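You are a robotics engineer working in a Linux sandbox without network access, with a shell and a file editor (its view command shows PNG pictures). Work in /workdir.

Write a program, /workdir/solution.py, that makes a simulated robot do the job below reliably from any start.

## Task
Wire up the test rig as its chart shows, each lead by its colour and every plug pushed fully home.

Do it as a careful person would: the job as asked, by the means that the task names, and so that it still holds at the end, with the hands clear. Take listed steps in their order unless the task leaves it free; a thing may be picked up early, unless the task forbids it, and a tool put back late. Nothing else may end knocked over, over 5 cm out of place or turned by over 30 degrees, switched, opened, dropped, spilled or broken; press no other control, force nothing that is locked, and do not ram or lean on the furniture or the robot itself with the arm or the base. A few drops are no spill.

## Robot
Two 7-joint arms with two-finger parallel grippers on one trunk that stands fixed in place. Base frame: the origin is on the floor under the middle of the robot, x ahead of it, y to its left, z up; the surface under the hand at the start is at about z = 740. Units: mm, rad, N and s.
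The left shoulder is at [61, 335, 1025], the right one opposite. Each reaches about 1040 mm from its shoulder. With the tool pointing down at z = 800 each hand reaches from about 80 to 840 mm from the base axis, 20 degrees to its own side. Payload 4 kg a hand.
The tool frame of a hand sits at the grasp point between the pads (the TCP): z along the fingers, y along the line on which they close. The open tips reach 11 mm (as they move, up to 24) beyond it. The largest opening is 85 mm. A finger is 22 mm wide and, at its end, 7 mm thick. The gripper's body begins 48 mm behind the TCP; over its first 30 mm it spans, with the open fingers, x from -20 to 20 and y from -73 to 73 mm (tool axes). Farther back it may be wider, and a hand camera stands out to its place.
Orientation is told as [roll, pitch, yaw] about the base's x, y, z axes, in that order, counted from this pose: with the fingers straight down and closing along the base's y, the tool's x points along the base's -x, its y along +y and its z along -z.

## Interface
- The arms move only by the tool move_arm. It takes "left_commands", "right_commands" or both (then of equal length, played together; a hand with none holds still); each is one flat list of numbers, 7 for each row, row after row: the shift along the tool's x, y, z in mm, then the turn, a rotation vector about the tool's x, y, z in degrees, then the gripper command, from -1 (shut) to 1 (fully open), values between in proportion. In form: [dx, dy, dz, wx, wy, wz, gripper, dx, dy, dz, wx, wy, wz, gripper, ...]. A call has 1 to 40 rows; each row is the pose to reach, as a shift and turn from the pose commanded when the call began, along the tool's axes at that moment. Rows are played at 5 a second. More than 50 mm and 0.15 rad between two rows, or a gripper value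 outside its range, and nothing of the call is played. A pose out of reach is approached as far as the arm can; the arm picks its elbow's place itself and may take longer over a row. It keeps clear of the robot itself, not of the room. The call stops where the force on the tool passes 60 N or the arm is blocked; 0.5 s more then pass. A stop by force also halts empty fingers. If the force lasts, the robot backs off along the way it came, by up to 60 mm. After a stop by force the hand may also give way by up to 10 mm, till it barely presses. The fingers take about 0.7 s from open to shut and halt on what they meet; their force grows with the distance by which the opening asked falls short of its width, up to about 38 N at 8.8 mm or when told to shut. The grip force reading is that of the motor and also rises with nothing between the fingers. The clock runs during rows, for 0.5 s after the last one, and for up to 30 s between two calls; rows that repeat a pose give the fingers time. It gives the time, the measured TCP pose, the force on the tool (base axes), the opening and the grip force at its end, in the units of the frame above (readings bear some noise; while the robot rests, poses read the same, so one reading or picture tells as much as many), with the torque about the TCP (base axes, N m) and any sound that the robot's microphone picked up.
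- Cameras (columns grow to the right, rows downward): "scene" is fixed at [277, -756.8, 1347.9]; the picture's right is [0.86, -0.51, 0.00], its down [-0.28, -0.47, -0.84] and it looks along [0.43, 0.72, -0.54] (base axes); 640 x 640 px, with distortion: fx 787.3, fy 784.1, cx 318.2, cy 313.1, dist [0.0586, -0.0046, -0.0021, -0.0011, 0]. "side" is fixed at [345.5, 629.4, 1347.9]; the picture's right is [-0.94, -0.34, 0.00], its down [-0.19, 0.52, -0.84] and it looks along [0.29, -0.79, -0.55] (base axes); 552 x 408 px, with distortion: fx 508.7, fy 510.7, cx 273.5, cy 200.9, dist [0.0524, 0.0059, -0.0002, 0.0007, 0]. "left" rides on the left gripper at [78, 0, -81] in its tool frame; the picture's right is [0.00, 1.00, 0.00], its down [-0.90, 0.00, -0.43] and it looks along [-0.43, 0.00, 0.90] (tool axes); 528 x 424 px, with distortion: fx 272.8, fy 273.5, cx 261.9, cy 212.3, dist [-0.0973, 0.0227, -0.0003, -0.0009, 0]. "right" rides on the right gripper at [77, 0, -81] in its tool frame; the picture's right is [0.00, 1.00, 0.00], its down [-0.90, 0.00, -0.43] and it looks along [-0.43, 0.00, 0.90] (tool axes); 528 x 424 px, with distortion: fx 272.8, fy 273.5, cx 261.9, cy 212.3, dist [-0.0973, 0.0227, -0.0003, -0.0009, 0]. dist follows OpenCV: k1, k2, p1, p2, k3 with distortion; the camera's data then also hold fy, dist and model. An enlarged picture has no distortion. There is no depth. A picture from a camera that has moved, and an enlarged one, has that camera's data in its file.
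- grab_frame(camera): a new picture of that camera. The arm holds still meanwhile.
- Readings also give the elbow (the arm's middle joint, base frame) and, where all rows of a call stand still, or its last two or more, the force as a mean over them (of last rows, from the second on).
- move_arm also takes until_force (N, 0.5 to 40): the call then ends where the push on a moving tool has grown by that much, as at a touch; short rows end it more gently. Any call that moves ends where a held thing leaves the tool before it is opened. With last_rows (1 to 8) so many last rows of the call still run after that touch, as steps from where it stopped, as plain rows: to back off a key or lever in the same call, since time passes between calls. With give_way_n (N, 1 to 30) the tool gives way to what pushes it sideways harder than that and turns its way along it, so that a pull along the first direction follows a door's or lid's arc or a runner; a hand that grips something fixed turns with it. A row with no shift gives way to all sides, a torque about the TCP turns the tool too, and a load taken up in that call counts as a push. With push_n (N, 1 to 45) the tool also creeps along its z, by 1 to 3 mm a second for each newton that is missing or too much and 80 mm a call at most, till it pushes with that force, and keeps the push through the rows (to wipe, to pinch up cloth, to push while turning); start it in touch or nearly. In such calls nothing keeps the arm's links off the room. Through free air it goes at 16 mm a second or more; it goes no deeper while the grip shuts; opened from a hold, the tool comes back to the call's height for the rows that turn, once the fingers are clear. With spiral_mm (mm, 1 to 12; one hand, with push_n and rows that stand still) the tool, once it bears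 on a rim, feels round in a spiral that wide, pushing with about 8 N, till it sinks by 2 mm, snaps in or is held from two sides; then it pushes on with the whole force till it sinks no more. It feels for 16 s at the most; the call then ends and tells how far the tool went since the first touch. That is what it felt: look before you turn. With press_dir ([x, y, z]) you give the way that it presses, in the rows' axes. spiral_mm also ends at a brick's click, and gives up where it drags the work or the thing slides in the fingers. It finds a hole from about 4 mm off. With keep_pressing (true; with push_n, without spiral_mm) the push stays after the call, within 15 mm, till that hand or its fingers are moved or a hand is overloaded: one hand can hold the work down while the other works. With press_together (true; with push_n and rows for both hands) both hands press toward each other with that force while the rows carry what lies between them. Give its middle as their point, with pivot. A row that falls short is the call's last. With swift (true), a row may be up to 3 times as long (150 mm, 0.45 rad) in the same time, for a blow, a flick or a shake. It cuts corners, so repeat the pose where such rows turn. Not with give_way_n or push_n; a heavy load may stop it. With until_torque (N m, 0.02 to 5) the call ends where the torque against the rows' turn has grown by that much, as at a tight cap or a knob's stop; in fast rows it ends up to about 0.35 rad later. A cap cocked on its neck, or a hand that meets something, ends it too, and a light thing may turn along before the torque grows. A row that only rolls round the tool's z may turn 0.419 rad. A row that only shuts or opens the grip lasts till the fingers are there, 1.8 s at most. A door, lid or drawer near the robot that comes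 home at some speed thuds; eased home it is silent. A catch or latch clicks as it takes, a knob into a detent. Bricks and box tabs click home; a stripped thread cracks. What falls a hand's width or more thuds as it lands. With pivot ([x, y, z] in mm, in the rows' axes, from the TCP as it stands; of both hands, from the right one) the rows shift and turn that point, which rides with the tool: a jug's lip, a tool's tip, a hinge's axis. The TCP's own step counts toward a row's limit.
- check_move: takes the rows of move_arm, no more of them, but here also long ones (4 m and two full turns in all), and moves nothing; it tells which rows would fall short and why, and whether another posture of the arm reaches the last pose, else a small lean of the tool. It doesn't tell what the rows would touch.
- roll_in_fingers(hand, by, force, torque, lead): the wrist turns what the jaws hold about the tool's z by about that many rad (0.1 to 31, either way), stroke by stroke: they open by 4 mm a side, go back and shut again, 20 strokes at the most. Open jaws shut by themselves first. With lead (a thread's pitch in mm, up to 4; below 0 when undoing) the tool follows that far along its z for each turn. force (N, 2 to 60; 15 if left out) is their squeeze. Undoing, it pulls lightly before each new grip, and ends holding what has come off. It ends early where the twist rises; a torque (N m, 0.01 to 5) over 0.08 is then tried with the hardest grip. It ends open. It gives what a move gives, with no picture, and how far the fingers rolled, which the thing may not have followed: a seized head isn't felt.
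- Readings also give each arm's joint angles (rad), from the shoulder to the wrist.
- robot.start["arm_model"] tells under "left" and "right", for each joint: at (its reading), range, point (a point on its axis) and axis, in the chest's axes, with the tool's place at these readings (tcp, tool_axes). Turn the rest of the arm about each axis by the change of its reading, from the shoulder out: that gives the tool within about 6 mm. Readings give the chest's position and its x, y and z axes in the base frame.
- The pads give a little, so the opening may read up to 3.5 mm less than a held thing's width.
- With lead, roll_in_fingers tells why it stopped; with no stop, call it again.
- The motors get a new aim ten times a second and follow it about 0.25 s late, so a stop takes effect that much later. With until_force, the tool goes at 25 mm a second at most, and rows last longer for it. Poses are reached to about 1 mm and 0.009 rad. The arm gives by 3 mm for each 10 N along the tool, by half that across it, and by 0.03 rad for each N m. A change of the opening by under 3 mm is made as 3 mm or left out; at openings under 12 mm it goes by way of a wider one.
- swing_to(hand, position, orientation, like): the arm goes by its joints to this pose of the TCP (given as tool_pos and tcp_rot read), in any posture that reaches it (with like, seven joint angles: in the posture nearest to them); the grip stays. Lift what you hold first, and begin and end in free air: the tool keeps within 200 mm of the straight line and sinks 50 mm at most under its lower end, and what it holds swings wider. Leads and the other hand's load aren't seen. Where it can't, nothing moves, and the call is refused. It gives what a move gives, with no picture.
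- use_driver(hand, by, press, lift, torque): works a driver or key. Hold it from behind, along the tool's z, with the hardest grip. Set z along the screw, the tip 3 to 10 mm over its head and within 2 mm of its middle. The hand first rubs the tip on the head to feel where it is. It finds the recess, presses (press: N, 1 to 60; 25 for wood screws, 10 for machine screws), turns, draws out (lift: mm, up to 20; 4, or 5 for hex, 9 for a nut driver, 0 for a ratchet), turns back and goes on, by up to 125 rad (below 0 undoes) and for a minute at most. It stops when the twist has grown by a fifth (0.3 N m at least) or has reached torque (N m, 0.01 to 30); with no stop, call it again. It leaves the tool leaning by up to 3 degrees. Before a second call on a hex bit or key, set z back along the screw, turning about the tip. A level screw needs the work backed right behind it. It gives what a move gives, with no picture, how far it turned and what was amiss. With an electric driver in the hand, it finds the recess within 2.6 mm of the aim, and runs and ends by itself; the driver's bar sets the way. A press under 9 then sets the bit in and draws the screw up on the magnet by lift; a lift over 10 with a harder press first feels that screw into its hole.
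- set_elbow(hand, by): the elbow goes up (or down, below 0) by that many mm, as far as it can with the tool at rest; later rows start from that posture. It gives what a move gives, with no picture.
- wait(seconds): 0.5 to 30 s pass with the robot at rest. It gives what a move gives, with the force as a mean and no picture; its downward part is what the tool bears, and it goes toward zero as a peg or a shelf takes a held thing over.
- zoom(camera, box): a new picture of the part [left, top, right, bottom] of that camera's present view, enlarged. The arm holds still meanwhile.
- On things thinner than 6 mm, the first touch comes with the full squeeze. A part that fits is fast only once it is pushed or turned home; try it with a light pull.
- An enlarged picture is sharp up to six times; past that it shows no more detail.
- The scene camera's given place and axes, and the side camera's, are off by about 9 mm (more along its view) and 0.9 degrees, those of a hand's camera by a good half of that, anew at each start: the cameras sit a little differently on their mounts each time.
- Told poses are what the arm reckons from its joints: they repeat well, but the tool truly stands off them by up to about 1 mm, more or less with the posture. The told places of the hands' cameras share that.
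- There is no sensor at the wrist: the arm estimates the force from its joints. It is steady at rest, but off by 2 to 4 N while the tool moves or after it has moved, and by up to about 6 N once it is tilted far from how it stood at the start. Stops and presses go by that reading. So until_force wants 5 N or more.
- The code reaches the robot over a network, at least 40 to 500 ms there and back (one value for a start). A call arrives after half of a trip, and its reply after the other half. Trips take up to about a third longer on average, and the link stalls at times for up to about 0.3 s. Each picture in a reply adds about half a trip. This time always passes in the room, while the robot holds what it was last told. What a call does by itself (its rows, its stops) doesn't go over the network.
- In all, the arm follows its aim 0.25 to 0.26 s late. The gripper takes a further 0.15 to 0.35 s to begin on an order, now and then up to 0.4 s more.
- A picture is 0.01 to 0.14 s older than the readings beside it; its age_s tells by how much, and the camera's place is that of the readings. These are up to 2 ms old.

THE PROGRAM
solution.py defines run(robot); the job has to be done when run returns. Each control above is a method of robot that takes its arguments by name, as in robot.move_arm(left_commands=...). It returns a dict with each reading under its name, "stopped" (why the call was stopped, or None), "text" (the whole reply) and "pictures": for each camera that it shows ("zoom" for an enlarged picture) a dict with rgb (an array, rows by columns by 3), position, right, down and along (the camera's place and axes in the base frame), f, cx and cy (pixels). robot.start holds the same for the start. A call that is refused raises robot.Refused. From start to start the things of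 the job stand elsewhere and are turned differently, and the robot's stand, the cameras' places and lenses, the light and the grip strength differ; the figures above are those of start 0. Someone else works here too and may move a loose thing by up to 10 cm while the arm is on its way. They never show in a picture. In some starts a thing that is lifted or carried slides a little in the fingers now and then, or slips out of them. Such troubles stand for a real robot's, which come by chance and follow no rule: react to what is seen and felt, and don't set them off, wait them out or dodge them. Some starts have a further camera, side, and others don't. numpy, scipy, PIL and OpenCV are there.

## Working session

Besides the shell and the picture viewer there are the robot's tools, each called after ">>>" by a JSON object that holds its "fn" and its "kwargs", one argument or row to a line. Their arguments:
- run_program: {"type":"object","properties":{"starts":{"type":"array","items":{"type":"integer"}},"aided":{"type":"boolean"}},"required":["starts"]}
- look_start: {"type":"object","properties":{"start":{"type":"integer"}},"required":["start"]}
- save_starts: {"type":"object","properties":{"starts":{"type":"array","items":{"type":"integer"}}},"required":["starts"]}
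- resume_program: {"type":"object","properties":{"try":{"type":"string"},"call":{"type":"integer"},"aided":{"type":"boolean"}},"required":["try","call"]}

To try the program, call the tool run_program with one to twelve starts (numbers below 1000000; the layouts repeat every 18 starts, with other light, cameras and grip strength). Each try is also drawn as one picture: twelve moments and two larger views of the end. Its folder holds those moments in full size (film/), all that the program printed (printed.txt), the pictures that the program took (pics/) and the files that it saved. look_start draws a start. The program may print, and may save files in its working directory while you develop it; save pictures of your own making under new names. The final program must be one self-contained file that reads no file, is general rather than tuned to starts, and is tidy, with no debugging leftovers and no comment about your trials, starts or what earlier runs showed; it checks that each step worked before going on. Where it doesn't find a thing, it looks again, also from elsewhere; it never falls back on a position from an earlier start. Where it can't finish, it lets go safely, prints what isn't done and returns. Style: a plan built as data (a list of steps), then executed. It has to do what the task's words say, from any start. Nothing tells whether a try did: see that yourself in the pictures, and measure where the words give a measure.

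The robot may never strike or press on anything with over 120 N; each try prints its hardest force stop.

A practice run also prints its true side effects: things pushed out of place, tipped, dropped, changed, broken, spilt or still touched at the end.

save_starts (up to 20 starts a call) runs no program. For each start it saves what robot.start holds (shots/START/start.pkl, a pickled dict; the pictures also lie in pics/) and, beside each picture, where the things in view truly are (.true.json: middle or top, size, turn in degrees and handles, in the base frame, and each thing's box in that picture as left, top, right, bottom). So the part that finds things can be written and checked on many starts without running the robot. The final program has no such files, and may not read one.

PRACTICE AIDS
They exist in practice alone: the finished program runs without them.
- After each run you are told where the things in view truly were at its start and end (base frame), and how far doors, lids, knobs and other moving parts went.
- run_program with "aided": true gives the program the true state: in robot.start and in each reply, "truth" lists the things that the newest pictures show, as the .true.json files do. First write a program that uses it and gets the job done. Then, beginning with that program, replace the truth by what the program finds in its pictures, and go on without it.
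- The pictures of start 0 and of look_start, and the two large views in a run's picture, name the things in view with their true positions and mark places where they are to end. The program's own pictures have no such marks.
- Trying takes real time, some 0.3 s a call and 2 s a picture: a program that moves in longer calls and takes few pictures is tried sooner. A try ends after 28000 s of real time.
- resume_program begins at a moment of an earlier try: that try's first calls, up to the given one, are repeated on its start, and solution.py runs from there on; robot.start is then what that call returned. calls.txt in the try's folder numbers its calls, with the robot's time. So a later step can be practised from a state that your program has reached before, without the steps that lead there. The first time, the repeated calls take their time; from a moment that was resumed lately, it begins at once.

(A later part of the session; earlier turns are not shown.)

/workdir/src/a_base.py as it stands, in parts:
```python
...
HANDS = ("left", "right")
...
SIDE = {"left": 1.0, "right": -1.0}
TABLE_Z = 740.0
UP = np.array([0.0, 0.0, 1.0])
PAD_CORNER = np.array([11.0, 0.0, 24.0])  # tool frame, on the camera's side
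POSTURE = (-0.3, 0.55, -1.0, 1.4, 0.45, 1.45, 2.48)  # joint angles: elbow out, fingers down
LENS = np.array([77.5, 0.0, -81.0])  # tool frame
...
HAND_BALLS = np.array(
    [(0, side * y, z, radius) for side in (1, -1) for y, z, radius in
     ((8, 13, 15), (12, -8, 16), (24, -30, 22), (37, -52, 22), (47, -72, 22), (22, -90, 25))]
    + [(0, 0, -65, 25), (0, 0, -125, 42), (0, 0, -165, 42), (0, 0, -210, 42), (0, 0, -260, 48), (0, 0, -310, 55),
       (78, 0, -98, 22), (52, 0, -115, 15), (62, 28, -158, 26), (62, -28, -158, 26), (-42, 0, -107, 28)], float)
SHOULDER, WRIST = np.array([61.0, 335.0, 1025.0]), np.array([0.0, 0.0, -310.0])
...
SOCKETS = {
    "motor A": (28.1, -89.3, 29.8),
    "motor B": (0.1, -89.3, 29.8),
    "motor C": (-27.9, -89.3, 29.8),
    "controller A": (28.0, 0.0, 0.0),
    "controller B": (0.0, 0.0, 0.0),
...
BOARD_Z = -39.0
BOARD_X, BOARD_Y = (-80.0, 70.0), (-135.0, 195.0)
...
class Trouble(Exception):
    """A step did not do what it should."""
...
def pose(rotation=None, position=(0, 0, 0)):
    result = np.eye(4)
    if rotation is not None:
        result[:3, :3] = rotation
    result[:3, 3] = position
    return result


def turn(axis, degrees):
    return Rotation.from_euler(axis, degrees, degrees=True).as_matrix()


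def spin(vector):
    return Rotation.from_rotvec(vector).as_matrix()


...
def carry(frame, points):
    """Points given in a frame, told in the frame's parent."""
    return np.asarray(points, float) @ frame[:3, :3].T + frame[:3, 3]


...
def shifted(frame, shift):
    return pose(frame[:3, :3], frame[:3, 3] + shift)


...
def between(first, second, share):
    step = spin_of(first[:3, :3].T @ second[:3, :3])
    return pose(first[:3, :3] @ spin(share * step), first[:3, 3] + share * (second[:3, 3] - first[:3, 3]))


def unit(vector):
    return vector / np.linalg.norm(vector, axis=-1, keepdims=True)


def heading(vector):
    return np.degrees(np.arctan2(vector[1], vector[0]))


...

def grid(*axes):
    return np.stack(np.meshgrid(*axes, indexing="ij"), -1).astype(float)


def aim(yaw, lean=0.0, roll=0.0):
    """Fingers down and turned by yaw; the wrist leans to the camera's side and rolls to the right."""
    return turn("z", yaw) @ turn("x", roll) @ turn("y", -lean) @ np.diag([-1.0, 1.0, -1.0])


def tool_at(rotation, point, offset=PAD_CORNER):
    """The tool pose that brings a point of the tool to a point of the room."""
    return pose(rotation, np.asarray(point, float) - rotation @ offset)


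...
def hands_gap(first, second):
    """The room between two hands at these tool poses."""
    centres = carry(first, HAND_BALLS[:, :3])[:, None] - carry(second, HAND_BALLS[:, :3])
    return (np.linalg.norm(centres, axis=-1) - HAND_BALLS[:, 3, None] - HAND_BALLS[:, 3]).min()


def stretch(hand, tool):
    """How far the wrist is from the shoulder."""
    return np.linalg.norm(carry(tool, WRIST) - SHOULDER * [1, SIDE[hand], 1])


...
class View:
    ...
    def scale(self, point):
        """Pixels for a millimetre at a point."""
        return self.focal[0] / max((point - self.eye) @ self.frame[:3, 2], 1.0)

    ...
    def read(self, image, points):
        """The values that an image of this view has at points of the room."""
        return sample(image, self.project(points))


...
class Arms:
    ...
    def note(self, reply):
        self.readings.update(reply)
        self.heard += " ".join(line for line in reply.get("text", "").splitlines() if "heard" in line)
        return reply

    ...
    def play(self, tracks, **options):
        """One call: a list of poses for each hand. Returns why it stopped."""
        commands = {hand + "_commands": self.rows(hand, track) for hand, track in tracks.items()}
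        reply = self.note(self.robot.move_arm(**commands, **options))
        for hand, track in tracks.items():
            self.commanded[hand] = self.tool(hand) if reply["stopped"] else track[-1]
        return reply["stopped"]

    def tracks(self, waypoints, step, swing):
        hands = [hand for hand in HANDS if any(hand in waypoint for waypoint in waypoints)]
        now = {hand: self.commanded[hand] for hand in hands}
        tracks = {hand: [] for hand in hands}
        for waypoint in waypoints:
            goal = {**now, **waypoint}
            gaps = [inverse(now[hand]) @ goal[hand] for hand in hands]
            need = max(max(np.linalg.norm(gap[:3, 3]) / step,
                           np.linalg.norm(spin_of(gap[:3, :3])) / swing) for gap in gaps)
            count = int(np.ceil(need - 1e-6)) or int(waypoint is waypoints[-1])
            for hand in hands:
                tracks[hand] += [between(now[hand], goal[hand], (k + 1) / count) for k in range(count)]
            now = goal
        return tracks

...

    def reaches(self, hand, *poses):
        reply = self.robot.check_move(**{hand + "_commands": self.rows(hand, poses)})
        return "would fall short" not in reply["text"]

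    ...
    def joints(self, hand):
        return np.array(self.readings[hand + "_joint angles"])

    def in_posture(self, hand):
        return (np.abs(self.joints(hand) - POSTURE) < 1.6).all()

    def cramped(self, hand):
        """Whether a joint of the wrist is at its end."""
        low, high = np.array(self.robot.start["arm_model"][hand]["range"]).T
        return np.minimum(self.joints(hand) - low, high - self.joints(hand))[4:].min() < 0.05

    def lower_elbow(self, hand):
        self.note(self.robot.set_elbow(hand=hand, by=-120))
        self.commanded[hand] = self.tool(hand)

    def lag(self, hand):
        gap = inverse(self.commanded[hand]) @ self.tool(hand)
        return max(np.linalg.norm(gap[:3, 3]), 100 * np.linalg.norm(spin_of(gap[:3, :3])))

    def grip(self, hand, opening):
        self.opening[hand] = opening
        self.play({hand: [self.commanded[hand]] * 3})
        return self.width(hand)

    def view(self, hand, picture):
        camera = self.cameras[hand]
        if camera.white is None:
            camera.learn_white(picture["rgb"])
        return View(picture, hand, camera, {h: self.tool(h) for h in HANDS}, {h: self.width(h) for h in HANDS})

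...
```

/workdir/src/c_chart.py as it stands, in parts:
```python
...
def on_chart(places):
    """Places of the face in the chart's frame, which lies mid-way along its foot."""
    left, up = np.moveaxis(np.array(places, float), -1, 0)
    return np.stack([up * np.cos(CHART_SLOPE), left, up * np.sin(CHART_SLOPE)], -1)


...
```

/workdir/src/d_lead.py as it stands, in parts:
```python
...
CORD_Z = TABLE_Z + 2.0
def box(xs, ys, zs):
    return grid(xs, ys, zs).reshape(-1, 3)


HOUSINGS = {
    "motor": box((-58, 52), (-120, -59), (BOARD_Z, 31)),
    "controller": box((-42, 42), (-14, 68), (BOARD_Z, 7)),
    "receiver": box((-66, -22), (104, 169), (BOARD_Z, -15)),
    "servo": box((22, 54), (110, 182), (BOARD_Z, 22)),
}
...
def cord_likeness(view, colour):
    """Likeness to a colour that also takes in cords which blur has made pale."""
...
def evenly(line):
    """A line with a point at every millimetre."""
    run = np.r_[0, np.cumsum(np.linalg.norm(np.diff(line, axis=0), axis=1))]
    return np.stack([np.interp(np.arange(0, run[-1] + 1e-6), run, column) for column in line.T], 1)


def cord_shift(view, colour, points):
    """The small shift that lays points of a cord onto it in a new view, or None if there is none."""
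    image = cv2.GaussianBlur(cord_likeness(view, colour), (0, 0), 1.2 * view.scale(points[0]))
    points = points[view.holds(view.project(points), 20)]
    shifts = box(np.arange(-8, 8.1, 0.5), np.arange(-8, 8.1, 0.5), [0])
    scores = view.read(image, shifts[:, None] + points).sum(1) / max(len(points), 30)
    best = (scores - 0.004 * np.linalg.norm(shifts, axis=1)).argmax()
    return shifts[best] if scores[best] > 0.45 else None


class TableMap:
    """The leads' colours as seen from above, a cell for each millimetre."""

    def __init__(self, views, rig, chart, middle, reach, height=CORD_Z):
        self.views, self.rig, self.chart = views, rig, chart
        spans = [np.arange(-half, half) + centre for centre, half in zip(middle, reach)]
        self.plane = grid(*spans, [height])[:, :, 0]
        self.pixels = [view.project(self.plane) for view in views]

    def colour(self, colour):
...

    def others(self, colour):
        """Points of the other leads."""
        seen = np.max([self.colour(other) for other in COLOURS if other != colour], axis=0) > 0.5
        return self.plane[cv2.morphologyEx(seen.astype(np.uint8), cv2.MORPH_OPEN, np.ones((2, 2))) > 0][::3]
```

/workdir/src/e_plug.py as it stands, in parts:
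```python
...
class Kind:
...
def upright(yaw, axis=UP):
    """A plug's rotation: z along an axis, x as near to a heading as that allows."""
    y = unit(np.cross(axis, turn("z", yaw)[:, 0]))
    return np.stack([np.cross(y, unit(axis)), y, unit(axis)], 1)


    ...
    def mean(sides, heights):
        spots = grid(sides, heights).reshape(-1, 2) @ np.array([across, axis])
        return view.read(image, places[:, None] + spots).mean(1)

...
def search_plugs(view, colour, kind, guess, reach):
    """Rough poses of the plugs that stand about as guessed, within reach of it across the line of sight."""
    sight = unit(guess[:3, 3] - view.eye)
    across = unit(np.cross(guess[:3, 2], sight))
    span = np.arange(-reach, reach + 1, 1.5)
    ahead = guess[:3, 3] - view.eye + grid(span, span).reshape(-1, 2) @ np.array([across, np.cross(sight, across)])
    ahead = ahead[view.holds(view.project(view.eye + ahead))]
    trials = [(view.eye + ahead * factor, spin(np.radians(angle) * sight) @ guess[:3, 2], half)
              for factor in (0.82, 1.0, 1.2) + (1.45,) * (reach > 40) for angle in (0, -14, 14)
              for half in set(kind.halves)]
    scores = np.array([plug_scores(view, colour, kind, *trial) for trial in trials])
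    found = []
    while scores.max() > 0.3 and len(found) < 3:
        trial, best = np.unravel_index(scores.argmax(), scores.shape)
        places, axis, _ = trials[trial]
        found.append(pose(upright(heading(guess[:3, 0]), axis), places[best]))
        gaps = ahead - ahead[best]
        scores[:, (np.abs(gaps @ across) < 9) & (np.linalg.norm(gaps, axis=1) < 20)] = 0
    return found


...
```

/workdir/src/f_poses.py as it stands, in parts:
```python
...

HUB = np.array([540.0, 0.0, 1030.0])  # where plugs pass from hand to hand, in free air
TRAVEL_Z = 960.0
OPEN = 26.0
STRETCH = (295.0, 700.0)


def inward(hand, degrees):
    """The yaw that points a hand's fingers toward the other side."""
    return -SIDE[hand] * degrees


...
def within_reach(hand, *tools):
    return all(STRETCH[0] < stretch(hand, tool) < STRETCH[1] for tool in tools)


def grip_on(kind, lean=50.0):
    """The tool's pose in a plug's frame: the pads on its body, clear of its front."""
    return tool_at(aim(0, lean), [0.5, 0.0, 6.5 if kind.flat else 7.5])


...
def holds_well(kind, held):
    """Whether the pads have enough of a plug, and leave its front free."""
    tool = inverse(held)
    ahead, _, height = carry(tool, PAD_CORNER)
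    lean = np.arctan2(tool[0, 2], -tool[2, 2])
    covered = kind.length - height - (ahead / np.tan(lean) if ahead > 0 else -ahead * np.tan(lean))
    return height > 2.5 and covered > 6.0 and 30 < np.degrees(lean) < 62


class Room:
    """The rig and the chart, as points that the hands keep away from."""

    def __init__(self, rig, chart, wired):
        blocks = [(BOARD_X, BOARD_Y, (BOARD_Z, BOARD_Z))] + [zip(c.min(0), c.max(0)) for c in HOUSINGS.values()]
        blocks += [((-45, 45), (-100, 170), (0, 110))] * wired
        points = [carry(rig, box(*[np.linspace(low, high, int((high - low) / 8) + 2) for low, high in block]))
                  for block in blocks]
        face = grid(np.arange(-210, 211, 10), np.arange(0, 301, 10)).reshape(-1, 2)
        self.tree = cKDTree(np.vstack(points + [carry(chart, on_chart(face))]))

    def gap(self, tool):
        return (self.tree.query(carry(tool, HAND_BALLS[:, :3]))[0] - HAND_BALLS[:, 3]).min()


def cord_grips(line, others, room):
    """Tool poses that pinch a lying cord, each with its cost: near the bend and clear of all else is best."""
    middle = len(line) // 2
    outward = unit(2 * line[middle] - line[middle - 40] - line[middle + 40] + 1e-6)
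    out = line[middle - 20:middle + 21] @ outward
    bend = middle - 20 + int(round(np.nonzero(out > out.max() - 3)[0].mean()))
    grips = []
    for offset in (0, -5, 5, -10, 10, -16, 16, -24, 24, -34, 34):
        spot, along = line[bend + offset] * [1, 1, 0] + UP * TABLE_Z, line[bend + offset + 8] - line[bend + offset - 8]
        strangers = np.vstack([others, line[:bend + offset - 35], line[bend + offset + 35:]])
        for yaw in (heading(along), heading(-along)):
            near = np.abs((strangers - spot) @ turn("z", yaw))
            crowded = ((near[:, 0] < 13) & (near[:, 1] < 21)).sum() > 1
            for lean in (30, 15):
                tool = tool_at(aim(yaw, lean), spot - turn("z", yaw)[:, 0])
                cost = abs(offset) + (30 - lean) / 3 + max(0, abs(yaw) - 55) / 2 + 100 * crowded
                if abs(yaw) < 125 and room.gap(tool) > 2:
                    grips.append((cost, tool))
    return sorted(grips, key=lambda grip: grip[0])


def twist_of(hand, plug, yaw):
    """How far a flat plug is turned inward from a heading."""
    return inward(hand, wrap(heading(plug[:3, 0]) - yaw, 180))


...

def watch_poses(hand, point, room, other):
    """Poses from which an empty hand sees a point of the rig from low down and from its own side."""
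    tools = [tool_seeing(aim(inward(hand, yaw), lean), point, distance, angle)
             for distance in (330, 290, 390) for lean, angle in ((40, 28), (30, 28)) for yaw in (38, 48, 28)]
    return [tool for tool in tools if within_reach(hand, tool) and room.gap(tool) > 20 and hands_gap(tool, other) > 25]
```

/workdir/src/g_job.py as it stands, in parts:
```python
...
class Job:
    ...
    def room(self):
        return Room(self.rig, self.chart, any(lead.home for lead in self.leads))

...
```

View /workdir/tmp/m.png

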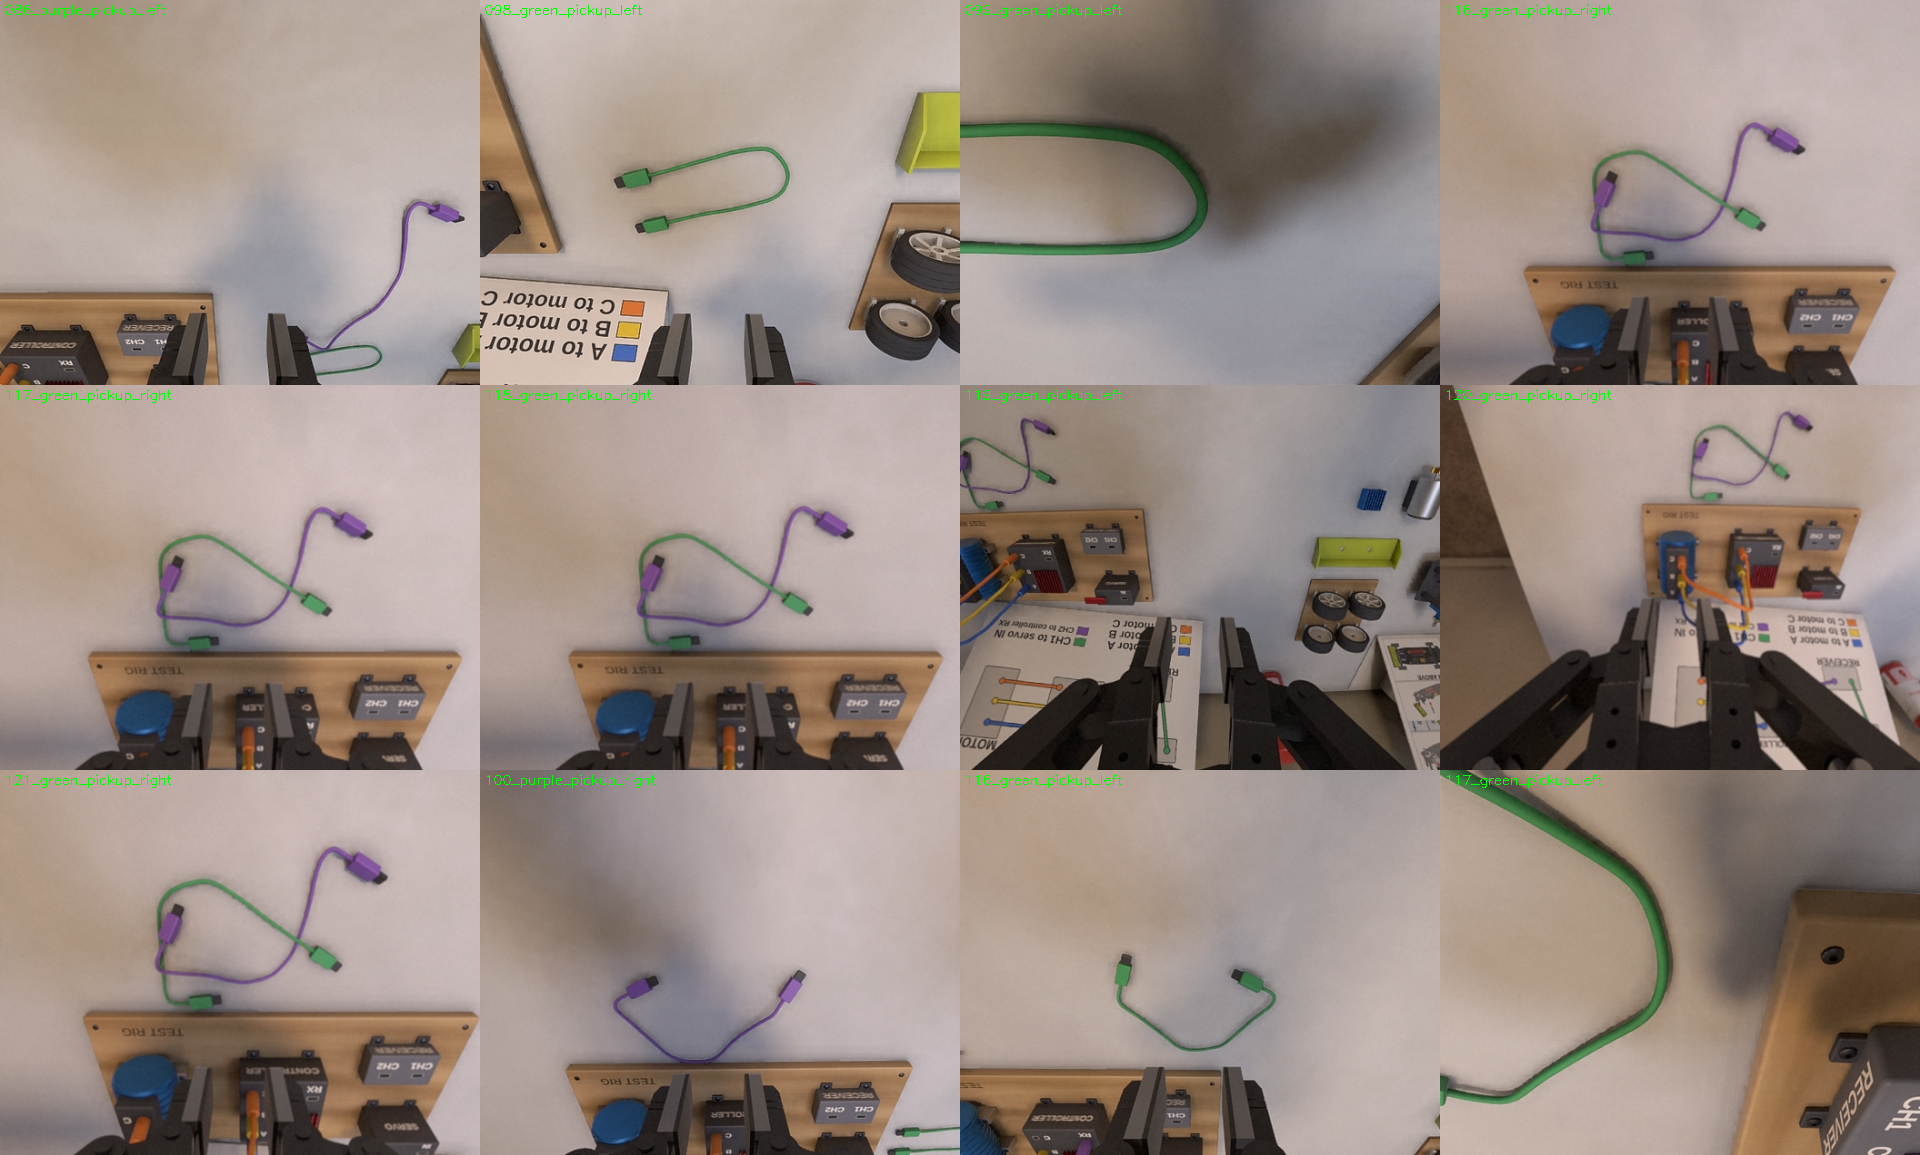

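```bash
cd /workdir; mkdir -p tmp/src014 && cp src/*.py tmp/src014/; python3 - <<'EOF'
def sub(path, old, new):
    s=open(path).read(); assert s.count(old)==1,(path,old,s.count(old)); open(path,'w').write(s.replace(old,new))
def cut(path, start, end, new):
    s=open(path).read(); a=s.index(start); b=s.index(end,a) if end else len(s); open(path,'w').write(s[:a]+new+s[b:])
A='src/a_base.py'
sub(A,'POSTURE = (-0.3, 0.55, -1.0, 1.4, 0.45, 1.45, 2.48)','POSTURE = (-0.4, 0.9, -1.65, 1.45, 1.0, 1.6, 2.1)')
sub(A,'''def grid(*axes):''','''def angle_between(first, second):
    """The turn from one pose to another."""
    return np.degrees(np.arccos(np.clip(((first[:3, :3] * second[:3, :3]).sum() - 1) / 2, -1, 1)))


def grid(*axes):''')
sub(A,'''def stretch(hand, tool):
    """How far the wrist is from the shoulder."""
    return np.linalg.norm(carry(tool, WRIST) - SHOULDER * [1, SIDE[hand], 1])
''','''def strides(now, goal, step, swing):
    """How many steps of that many mm and degrees lead from poses to poses, both given by hand."""
    need = max(max(np.linalg.norm((goal[hand] - now[hand])[:3, 3]) / step, angle_between(now[hand], goal[hand]) / swing)
               for hand in goal)
    return int(np.ceil(need - 1e-3))


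def passing_gap(now, goal):
    """The least room between the hands on the straight way from poses to poses."""
    return min(hands_gap(*(between(now[hand], goal[hand], share) for hand in HANDS))
               for share in np.linspace(0, 1, strides(now, goal, 20.0, 5.0) + 1))


def detours(now, goal):
    """Poses at which the hands may pause to get past each other, the plainest first."""
    for apart in (0, 20, 40, 65):
        for shares in ((0.5, 0.5), (0, 1), (1, 0), (0, 0.5), (0.5, 0), (0, 0), (1, 1)):
            left, right = (between(now[hand], goal[hand], share) for hand, share in zip(HANDS, shares))
            away = apart * unit((carry(left, [0, 0, -100]) - carry(right, [0, 0, -100])) * [1, 1, 0])
            yield {"left": shifted(left, away), "right": shifted(right, -away)}


def shoulder(hand):
    return SHOULDER * [1, SIDE[hand], 1]


def stretch(hand, tool):
    """How far the wrist is from the shoulder."""
    return np.linalg.norm(carry(tool, WRIST) - shoulder(hand))
''')
cut(A,'    def tracks(self','    def reaches(','''    def tracks(self, waypoints, step):
        hands = [hand for hand in HANDS if any(hand in waypoint for waypoint in waypoints)]
        now = {hand: self.commanded[hand] for hand in hands}
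        tracks = {hand: [] for hand in hands}
        for waypoint in waypoints:
            goal = {**now, **waypoint}
            count = strides(now, goal, step, 7.5) or int(waypoint is waypoints[-1])
            for hand in hands:
                tracks[hand] += [between(now[hand], goal[hand], (k + 1) / count) for k in range(count)]
            now = goal
        return tracks

    def route(self, waypoints):
        """The waypoints, with a detour wherever the hands would touch."""
        now, route = self.commanded, []
        for waypoint in waypoints:
            goal = {**now, **waypoint}
            least = min(hands_gap(*now.values()) - 2.0, hands_gap(*goal.values()) - 2.0, 4.0)
            if hands_gap(*goal.values()) < min(hands_gap(*now.values()) - 3.0, 0.0):
                raise Trouble("the hands would touch")
            if passing_gap(now, goal) < least:
                pause = next((pause for pause in detours(now, goal)
                              if passing_gap(now, pause) > least and passing_gap(pause, goal) > least), None)
                if pause is None:
                    raise Trouble("the hands can't get past each other")
                route, waypoint = route + [pause], goal
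            now, route = goal, route + [waypoint]
        return route

    def move(self, *waypoints, step=40.0, rest=0):
        """Go through waypoints, each a dict of poses by hand, in free air."""
        tracks = {hand: track + track[-1:] * rest for hand, track in self.tracks(self.route(waypoints), step).items()}
        for hand in tracks:
            self.spread_elbow(hand)
        for first in range(0, len(next(iter(tracks.values()))), 40):
            stopped = self.play({hand: track[first:first + 40] for hand, track in tracks.items()})
            short = [hand for hand in tracks if self.lag(hand) > 5.0]
            if short and not stopped:
                self.play({hand: [self.commanded[hand]] * 2 for hand in short})
                short = [hand for hand in tracks if self.lag(hand) > 5.0]
            if stopped or short:
                self.commanded.update({hand: self.tool(hand) for hand in short})
                raise Trouble(stopped or "the %s hand fell short of its aim" % short[0])

''')
cut(A,'    def in_posture(','    def lag(','''    def in_posture(self, hand):
        return (np.abs(self.joints(hand) - POSTURE) < 1.5).all()

    def spread_elbow(self, hand):
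        """Keep the elbow out to the side, where neither wrist nor shoulder flips over or runs to its end."""
        tool, elbow = self.tool(hand), np.array(self.readings[hand + "_elbow"]) - shoulder(hand)
        axis = unit(carry(tool, WRIST) - shoulder(hand))
        spoke = elbow - axis * (elbow @ axis)
        best = np.linalg.norm(spoke) * unit(UP - axis * axis[2])[2] * np.cos(np.radians(72))
        drop = min(spoke[2] - best, 280 * (1.85 - self.joints(hand)[5]))
        if drop > 55 and tool[2, 3] > TABLE_Z + 160 and self.in_posture(hand):
            self.note(self.robot.set_elbow(hand=hand, by=-float(drop)))

''')

D='src/d_lead.py'
sub(D,'''class TableMap:''','''def true_line(line, eye, views, colour):
    """A line that was traced on the table's plane, each point raised along its ray to where other views show it."""
    heights, rays = np.arange(0.0, 90.0, 1.5), eye - line
    points = line[:, None] + rays[:, None] * (heights / rays[:, 2:])[..., None]
    costs = 0.004 * heights - sum(view.read(blurred_cord(view, colour, line[0]), points) for view in views)
    climbs, totals = 0.25 * np.abs(heights[:, None] - heights) ** 1.5, [costs[0]]
    for cost in costs[1:]:
        totals.append(cost + (totals[-1] + climbs).min(1))
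    levels = [totals[-1].argmin()]
    for total in totals[-2::-1]:
        levels.append((total + climbs[levels[-1]]).argmin())
    return evenly(gaussian_filter1d(points[np.arange(len(line)), levels[::-1]], 3, 0, mode="nearest"))


class TableMap:''')
sub(D,'''def cord_shift(view, colour, points):
    """The small shift that lays points of a cord onto it in a new view, or None if there is none."""
    image = cv2.GaussianBlur(cord_likeness(view, colour), (0, 0), 1.2 * view.scale(points[0]))
''','''def blurred_cord(view, colour, near):
    return cv2.GaussianBlur(cord_likeness(view, colour), (0, 0), 1.2 * view.scale(near))


def cord_shift(view, colour, points):
    """The small shift that lays points of a cord onto it in a new view, or None if there is none."""
    image = blurred_cord(view, colour, points[0])
''')
cut(D,'    def others(',None,'''    def points(self, colour):
        seen = (self.colour(colour) > 0.5).astype(np.uint8)
        return self.plane[cv2.morphologyEx(seen, cv2.MORPH_OPEN, np.ones((2, 2))) > 0][::3]


''')
sub(D,"def __init__(self, views, rig, chart, middle, reach, height=CORD_Z):","def __init__(self, views, rig, chart, middle, reach):")
sub(D,"grid(*spans, [height])","grid(*spans, [CORD_Z])")

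E='src/e_plug.py'
sub(E,'''              for factor in (0.82, 1.0, 1.2) + (1.45,) * (reach > 40) for angle in (0, -14, 14)
              for half in set(kind.halves)]''','''              for factor in (0.82, 1.0, 1.2) + (1.45,) * (reach > 40)
              for angle in (0, -14, 14) + (-32, 32, -52, 52) * (reach > 80) for half in set(kind.halves)]''')
sub(E,"span = np.arange(-reach, reach + 1, 1.5)","span = np.arange(-reach, reach + 1, 1.5 if reach < 80 else 2.0)")

F='src/f_poses.py'
sub(F,"HUB = np.array([540.0, 0.0, 1030.0])","HUB = np.array([555.0, 0.0, 1010.0])")
sub(F,"return height > 2.5 and covered > 6.0 and 30 < np.degrees(lean) < 62","return height > 2.0 and covered > 2.0 and 20 < np.degrees(lean) < 64")
cut(F,'class Room:','def watch_poses','''class Room:
    """The rig, its wiring and the chart, as points that the hands keep away from."""

    def __init__(self, rig, chart, wired):
        blocks = [(BOARD_X, BOARD_Y, (BOARD_Z, BOARD_Z))] + [zip(c.min(0), c.max(0)) for c in HOUSINGS.values()]
        for names in wired:
            ends = np.array([SOCKETS[name] for name in names])
            blocks.append(zip(ends.min(0) - [15, 8, 0], ends.max(0) + [15, 8, 90]))
        points = [carry(rig, box(*[np.linspace(low, high, int((high - low) / 8) + 2) for low, high in block]))
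                  for block in blocks]
        face = grid(np.arange(-210, 211, 10), np.arange(0, 301, 10)).reshape(-1, 2)
        self.points = np.vstack(points + [carry(chart, on_chart(face))])
        self.trees = {}

    def gap(self, tool, floor=0.0):
        """The room between a hand and all that is higher than a floor."""
        floor = 4 * round(floor / 4)
        if floor not in self.trees:
            self.trees[floor] = cKDTree(self.points[self.points[:, 2] > floor])
        return (self.trees[floor].query(carry(tool, HAND_BALLS[:, :3]))[0] - HAND_BALLS[:, 3]).min()


def cord_grips(line, others, room):
    """Ways to pinch a lying cord, as cost, hand, tool pose and how far that is from the cord's middle.

    Near the bend and clear of all else is best.
    """
    middle, grips = len(line) // 2, []
    outward = unit(2 * line[middle] - line[middle - 40] - line[middle + 40] + 1e-6)
    out = line[middle - 20:middle + 21] @ outward
    bend = middle - 20 + int(round(np.nonzero(out > out.max() - 3)[0].mean()))
    for index in range(35 + (bend - 35) % 6, len(line) - 35, 6):
        spot, along = line[index] - UP * (CORD_Z - TABLE_Z), unit(line[index + 8] - line[index - 8])
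        strangers = np.vstack([others, line[:index - 35], line[index + 35:]])
        for yaw in (heading(along), heading(-along)):
            near = np.abs((strangers - spot) @ turn("z", yaw))
            crowded = ((near[:, 0] < 13) & (near[:, 1] < 21)).sum() > 1
            for lean in (30, 15) if abs(yaw) < 125 and abs(along[2]) < 0.6 else ():
                tool = tool_at(aim(yaw, lean), spot - turn("z", yaw)[:, 0])
                cost = abs(index - bend) + (30 - lean) / 3 + max(0, abs(yaw) - 55) / 2 + CROWDED * crowded
                if room.gap(tool, spot[2] + 5) > 2:
                    grips += [(cost + max(0, inward(hand, yaw) - 45) + max(0, 60 - SIDE[hand] * spot[1]) / 8,
                               hand, tool, abs(index - middle)) for hand in HANDS if within_reach(hand, tool)]
    return sorted(grips, key=lambda grip: grip[0])


def plug_grips(hand, kind, plug, yaw, lean):
    """Tool poses that take a hanging plug from about a heading, each with a cost for how ill it fits the plug."""
    easy = pose(upright(yaw)) @ grip_on(kind, lean)
    tilt = np.cross(plug[:3, 2], UP)
    tilt = unit(tilt + 1e-9) * np.arccos(np.clip(plug[2, 2], -1, 1))
    if kind.flat:
        faces = [(plug[:3, :3] @ turn("z", side + slack), 1.2 * abs(slack))
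                 for side in (0, 180) for slack in (0, -10, 10, -22, 22)]
    else:
        faces = [(upright(yaw + inward(hand, more), plug[:3, 2]), 0.0) for more in (0, 10, 20, -12, -25, -45)]
    for face, misfit in faces:
        for righted in np.radians([0, 10, 20]):
            frame = pose(spin(tilt * min(1.0, righted / np.linalg.norm(tilt + 1e-9))) @ face, plug[:3, 3])
            for more in (0, 6, -6):
                tool = frame @ grip_on(kind, lean + more)
                awkward = 1.5 * max(0.0, angle_between(tool, easy) - 35)
                yield misfit + np.degrees(righted) + abs(more) + awkward, tool


''')
sub(F,"STRETCH = (295.0, 700.0)","STRETCH = (295.0, 700.0)\nCROWDED = 60.0  # the cost of a grip whose fingers would land on another cord")
EOF
grep -n "face\|CHART_CORNERS\|def on_chart" src/c_chart.py | head
```

```text
5:# Places on the chart's face: to the left from its middle, and up from its foot.
13:CHART_CORNERS = [(-210, 0), (210, 0), (210, 300), (-210, 300)]
17:def on_chart(places):
18:    """Places of the face in the chart's frame, which lies mid-way along its foot."""
```

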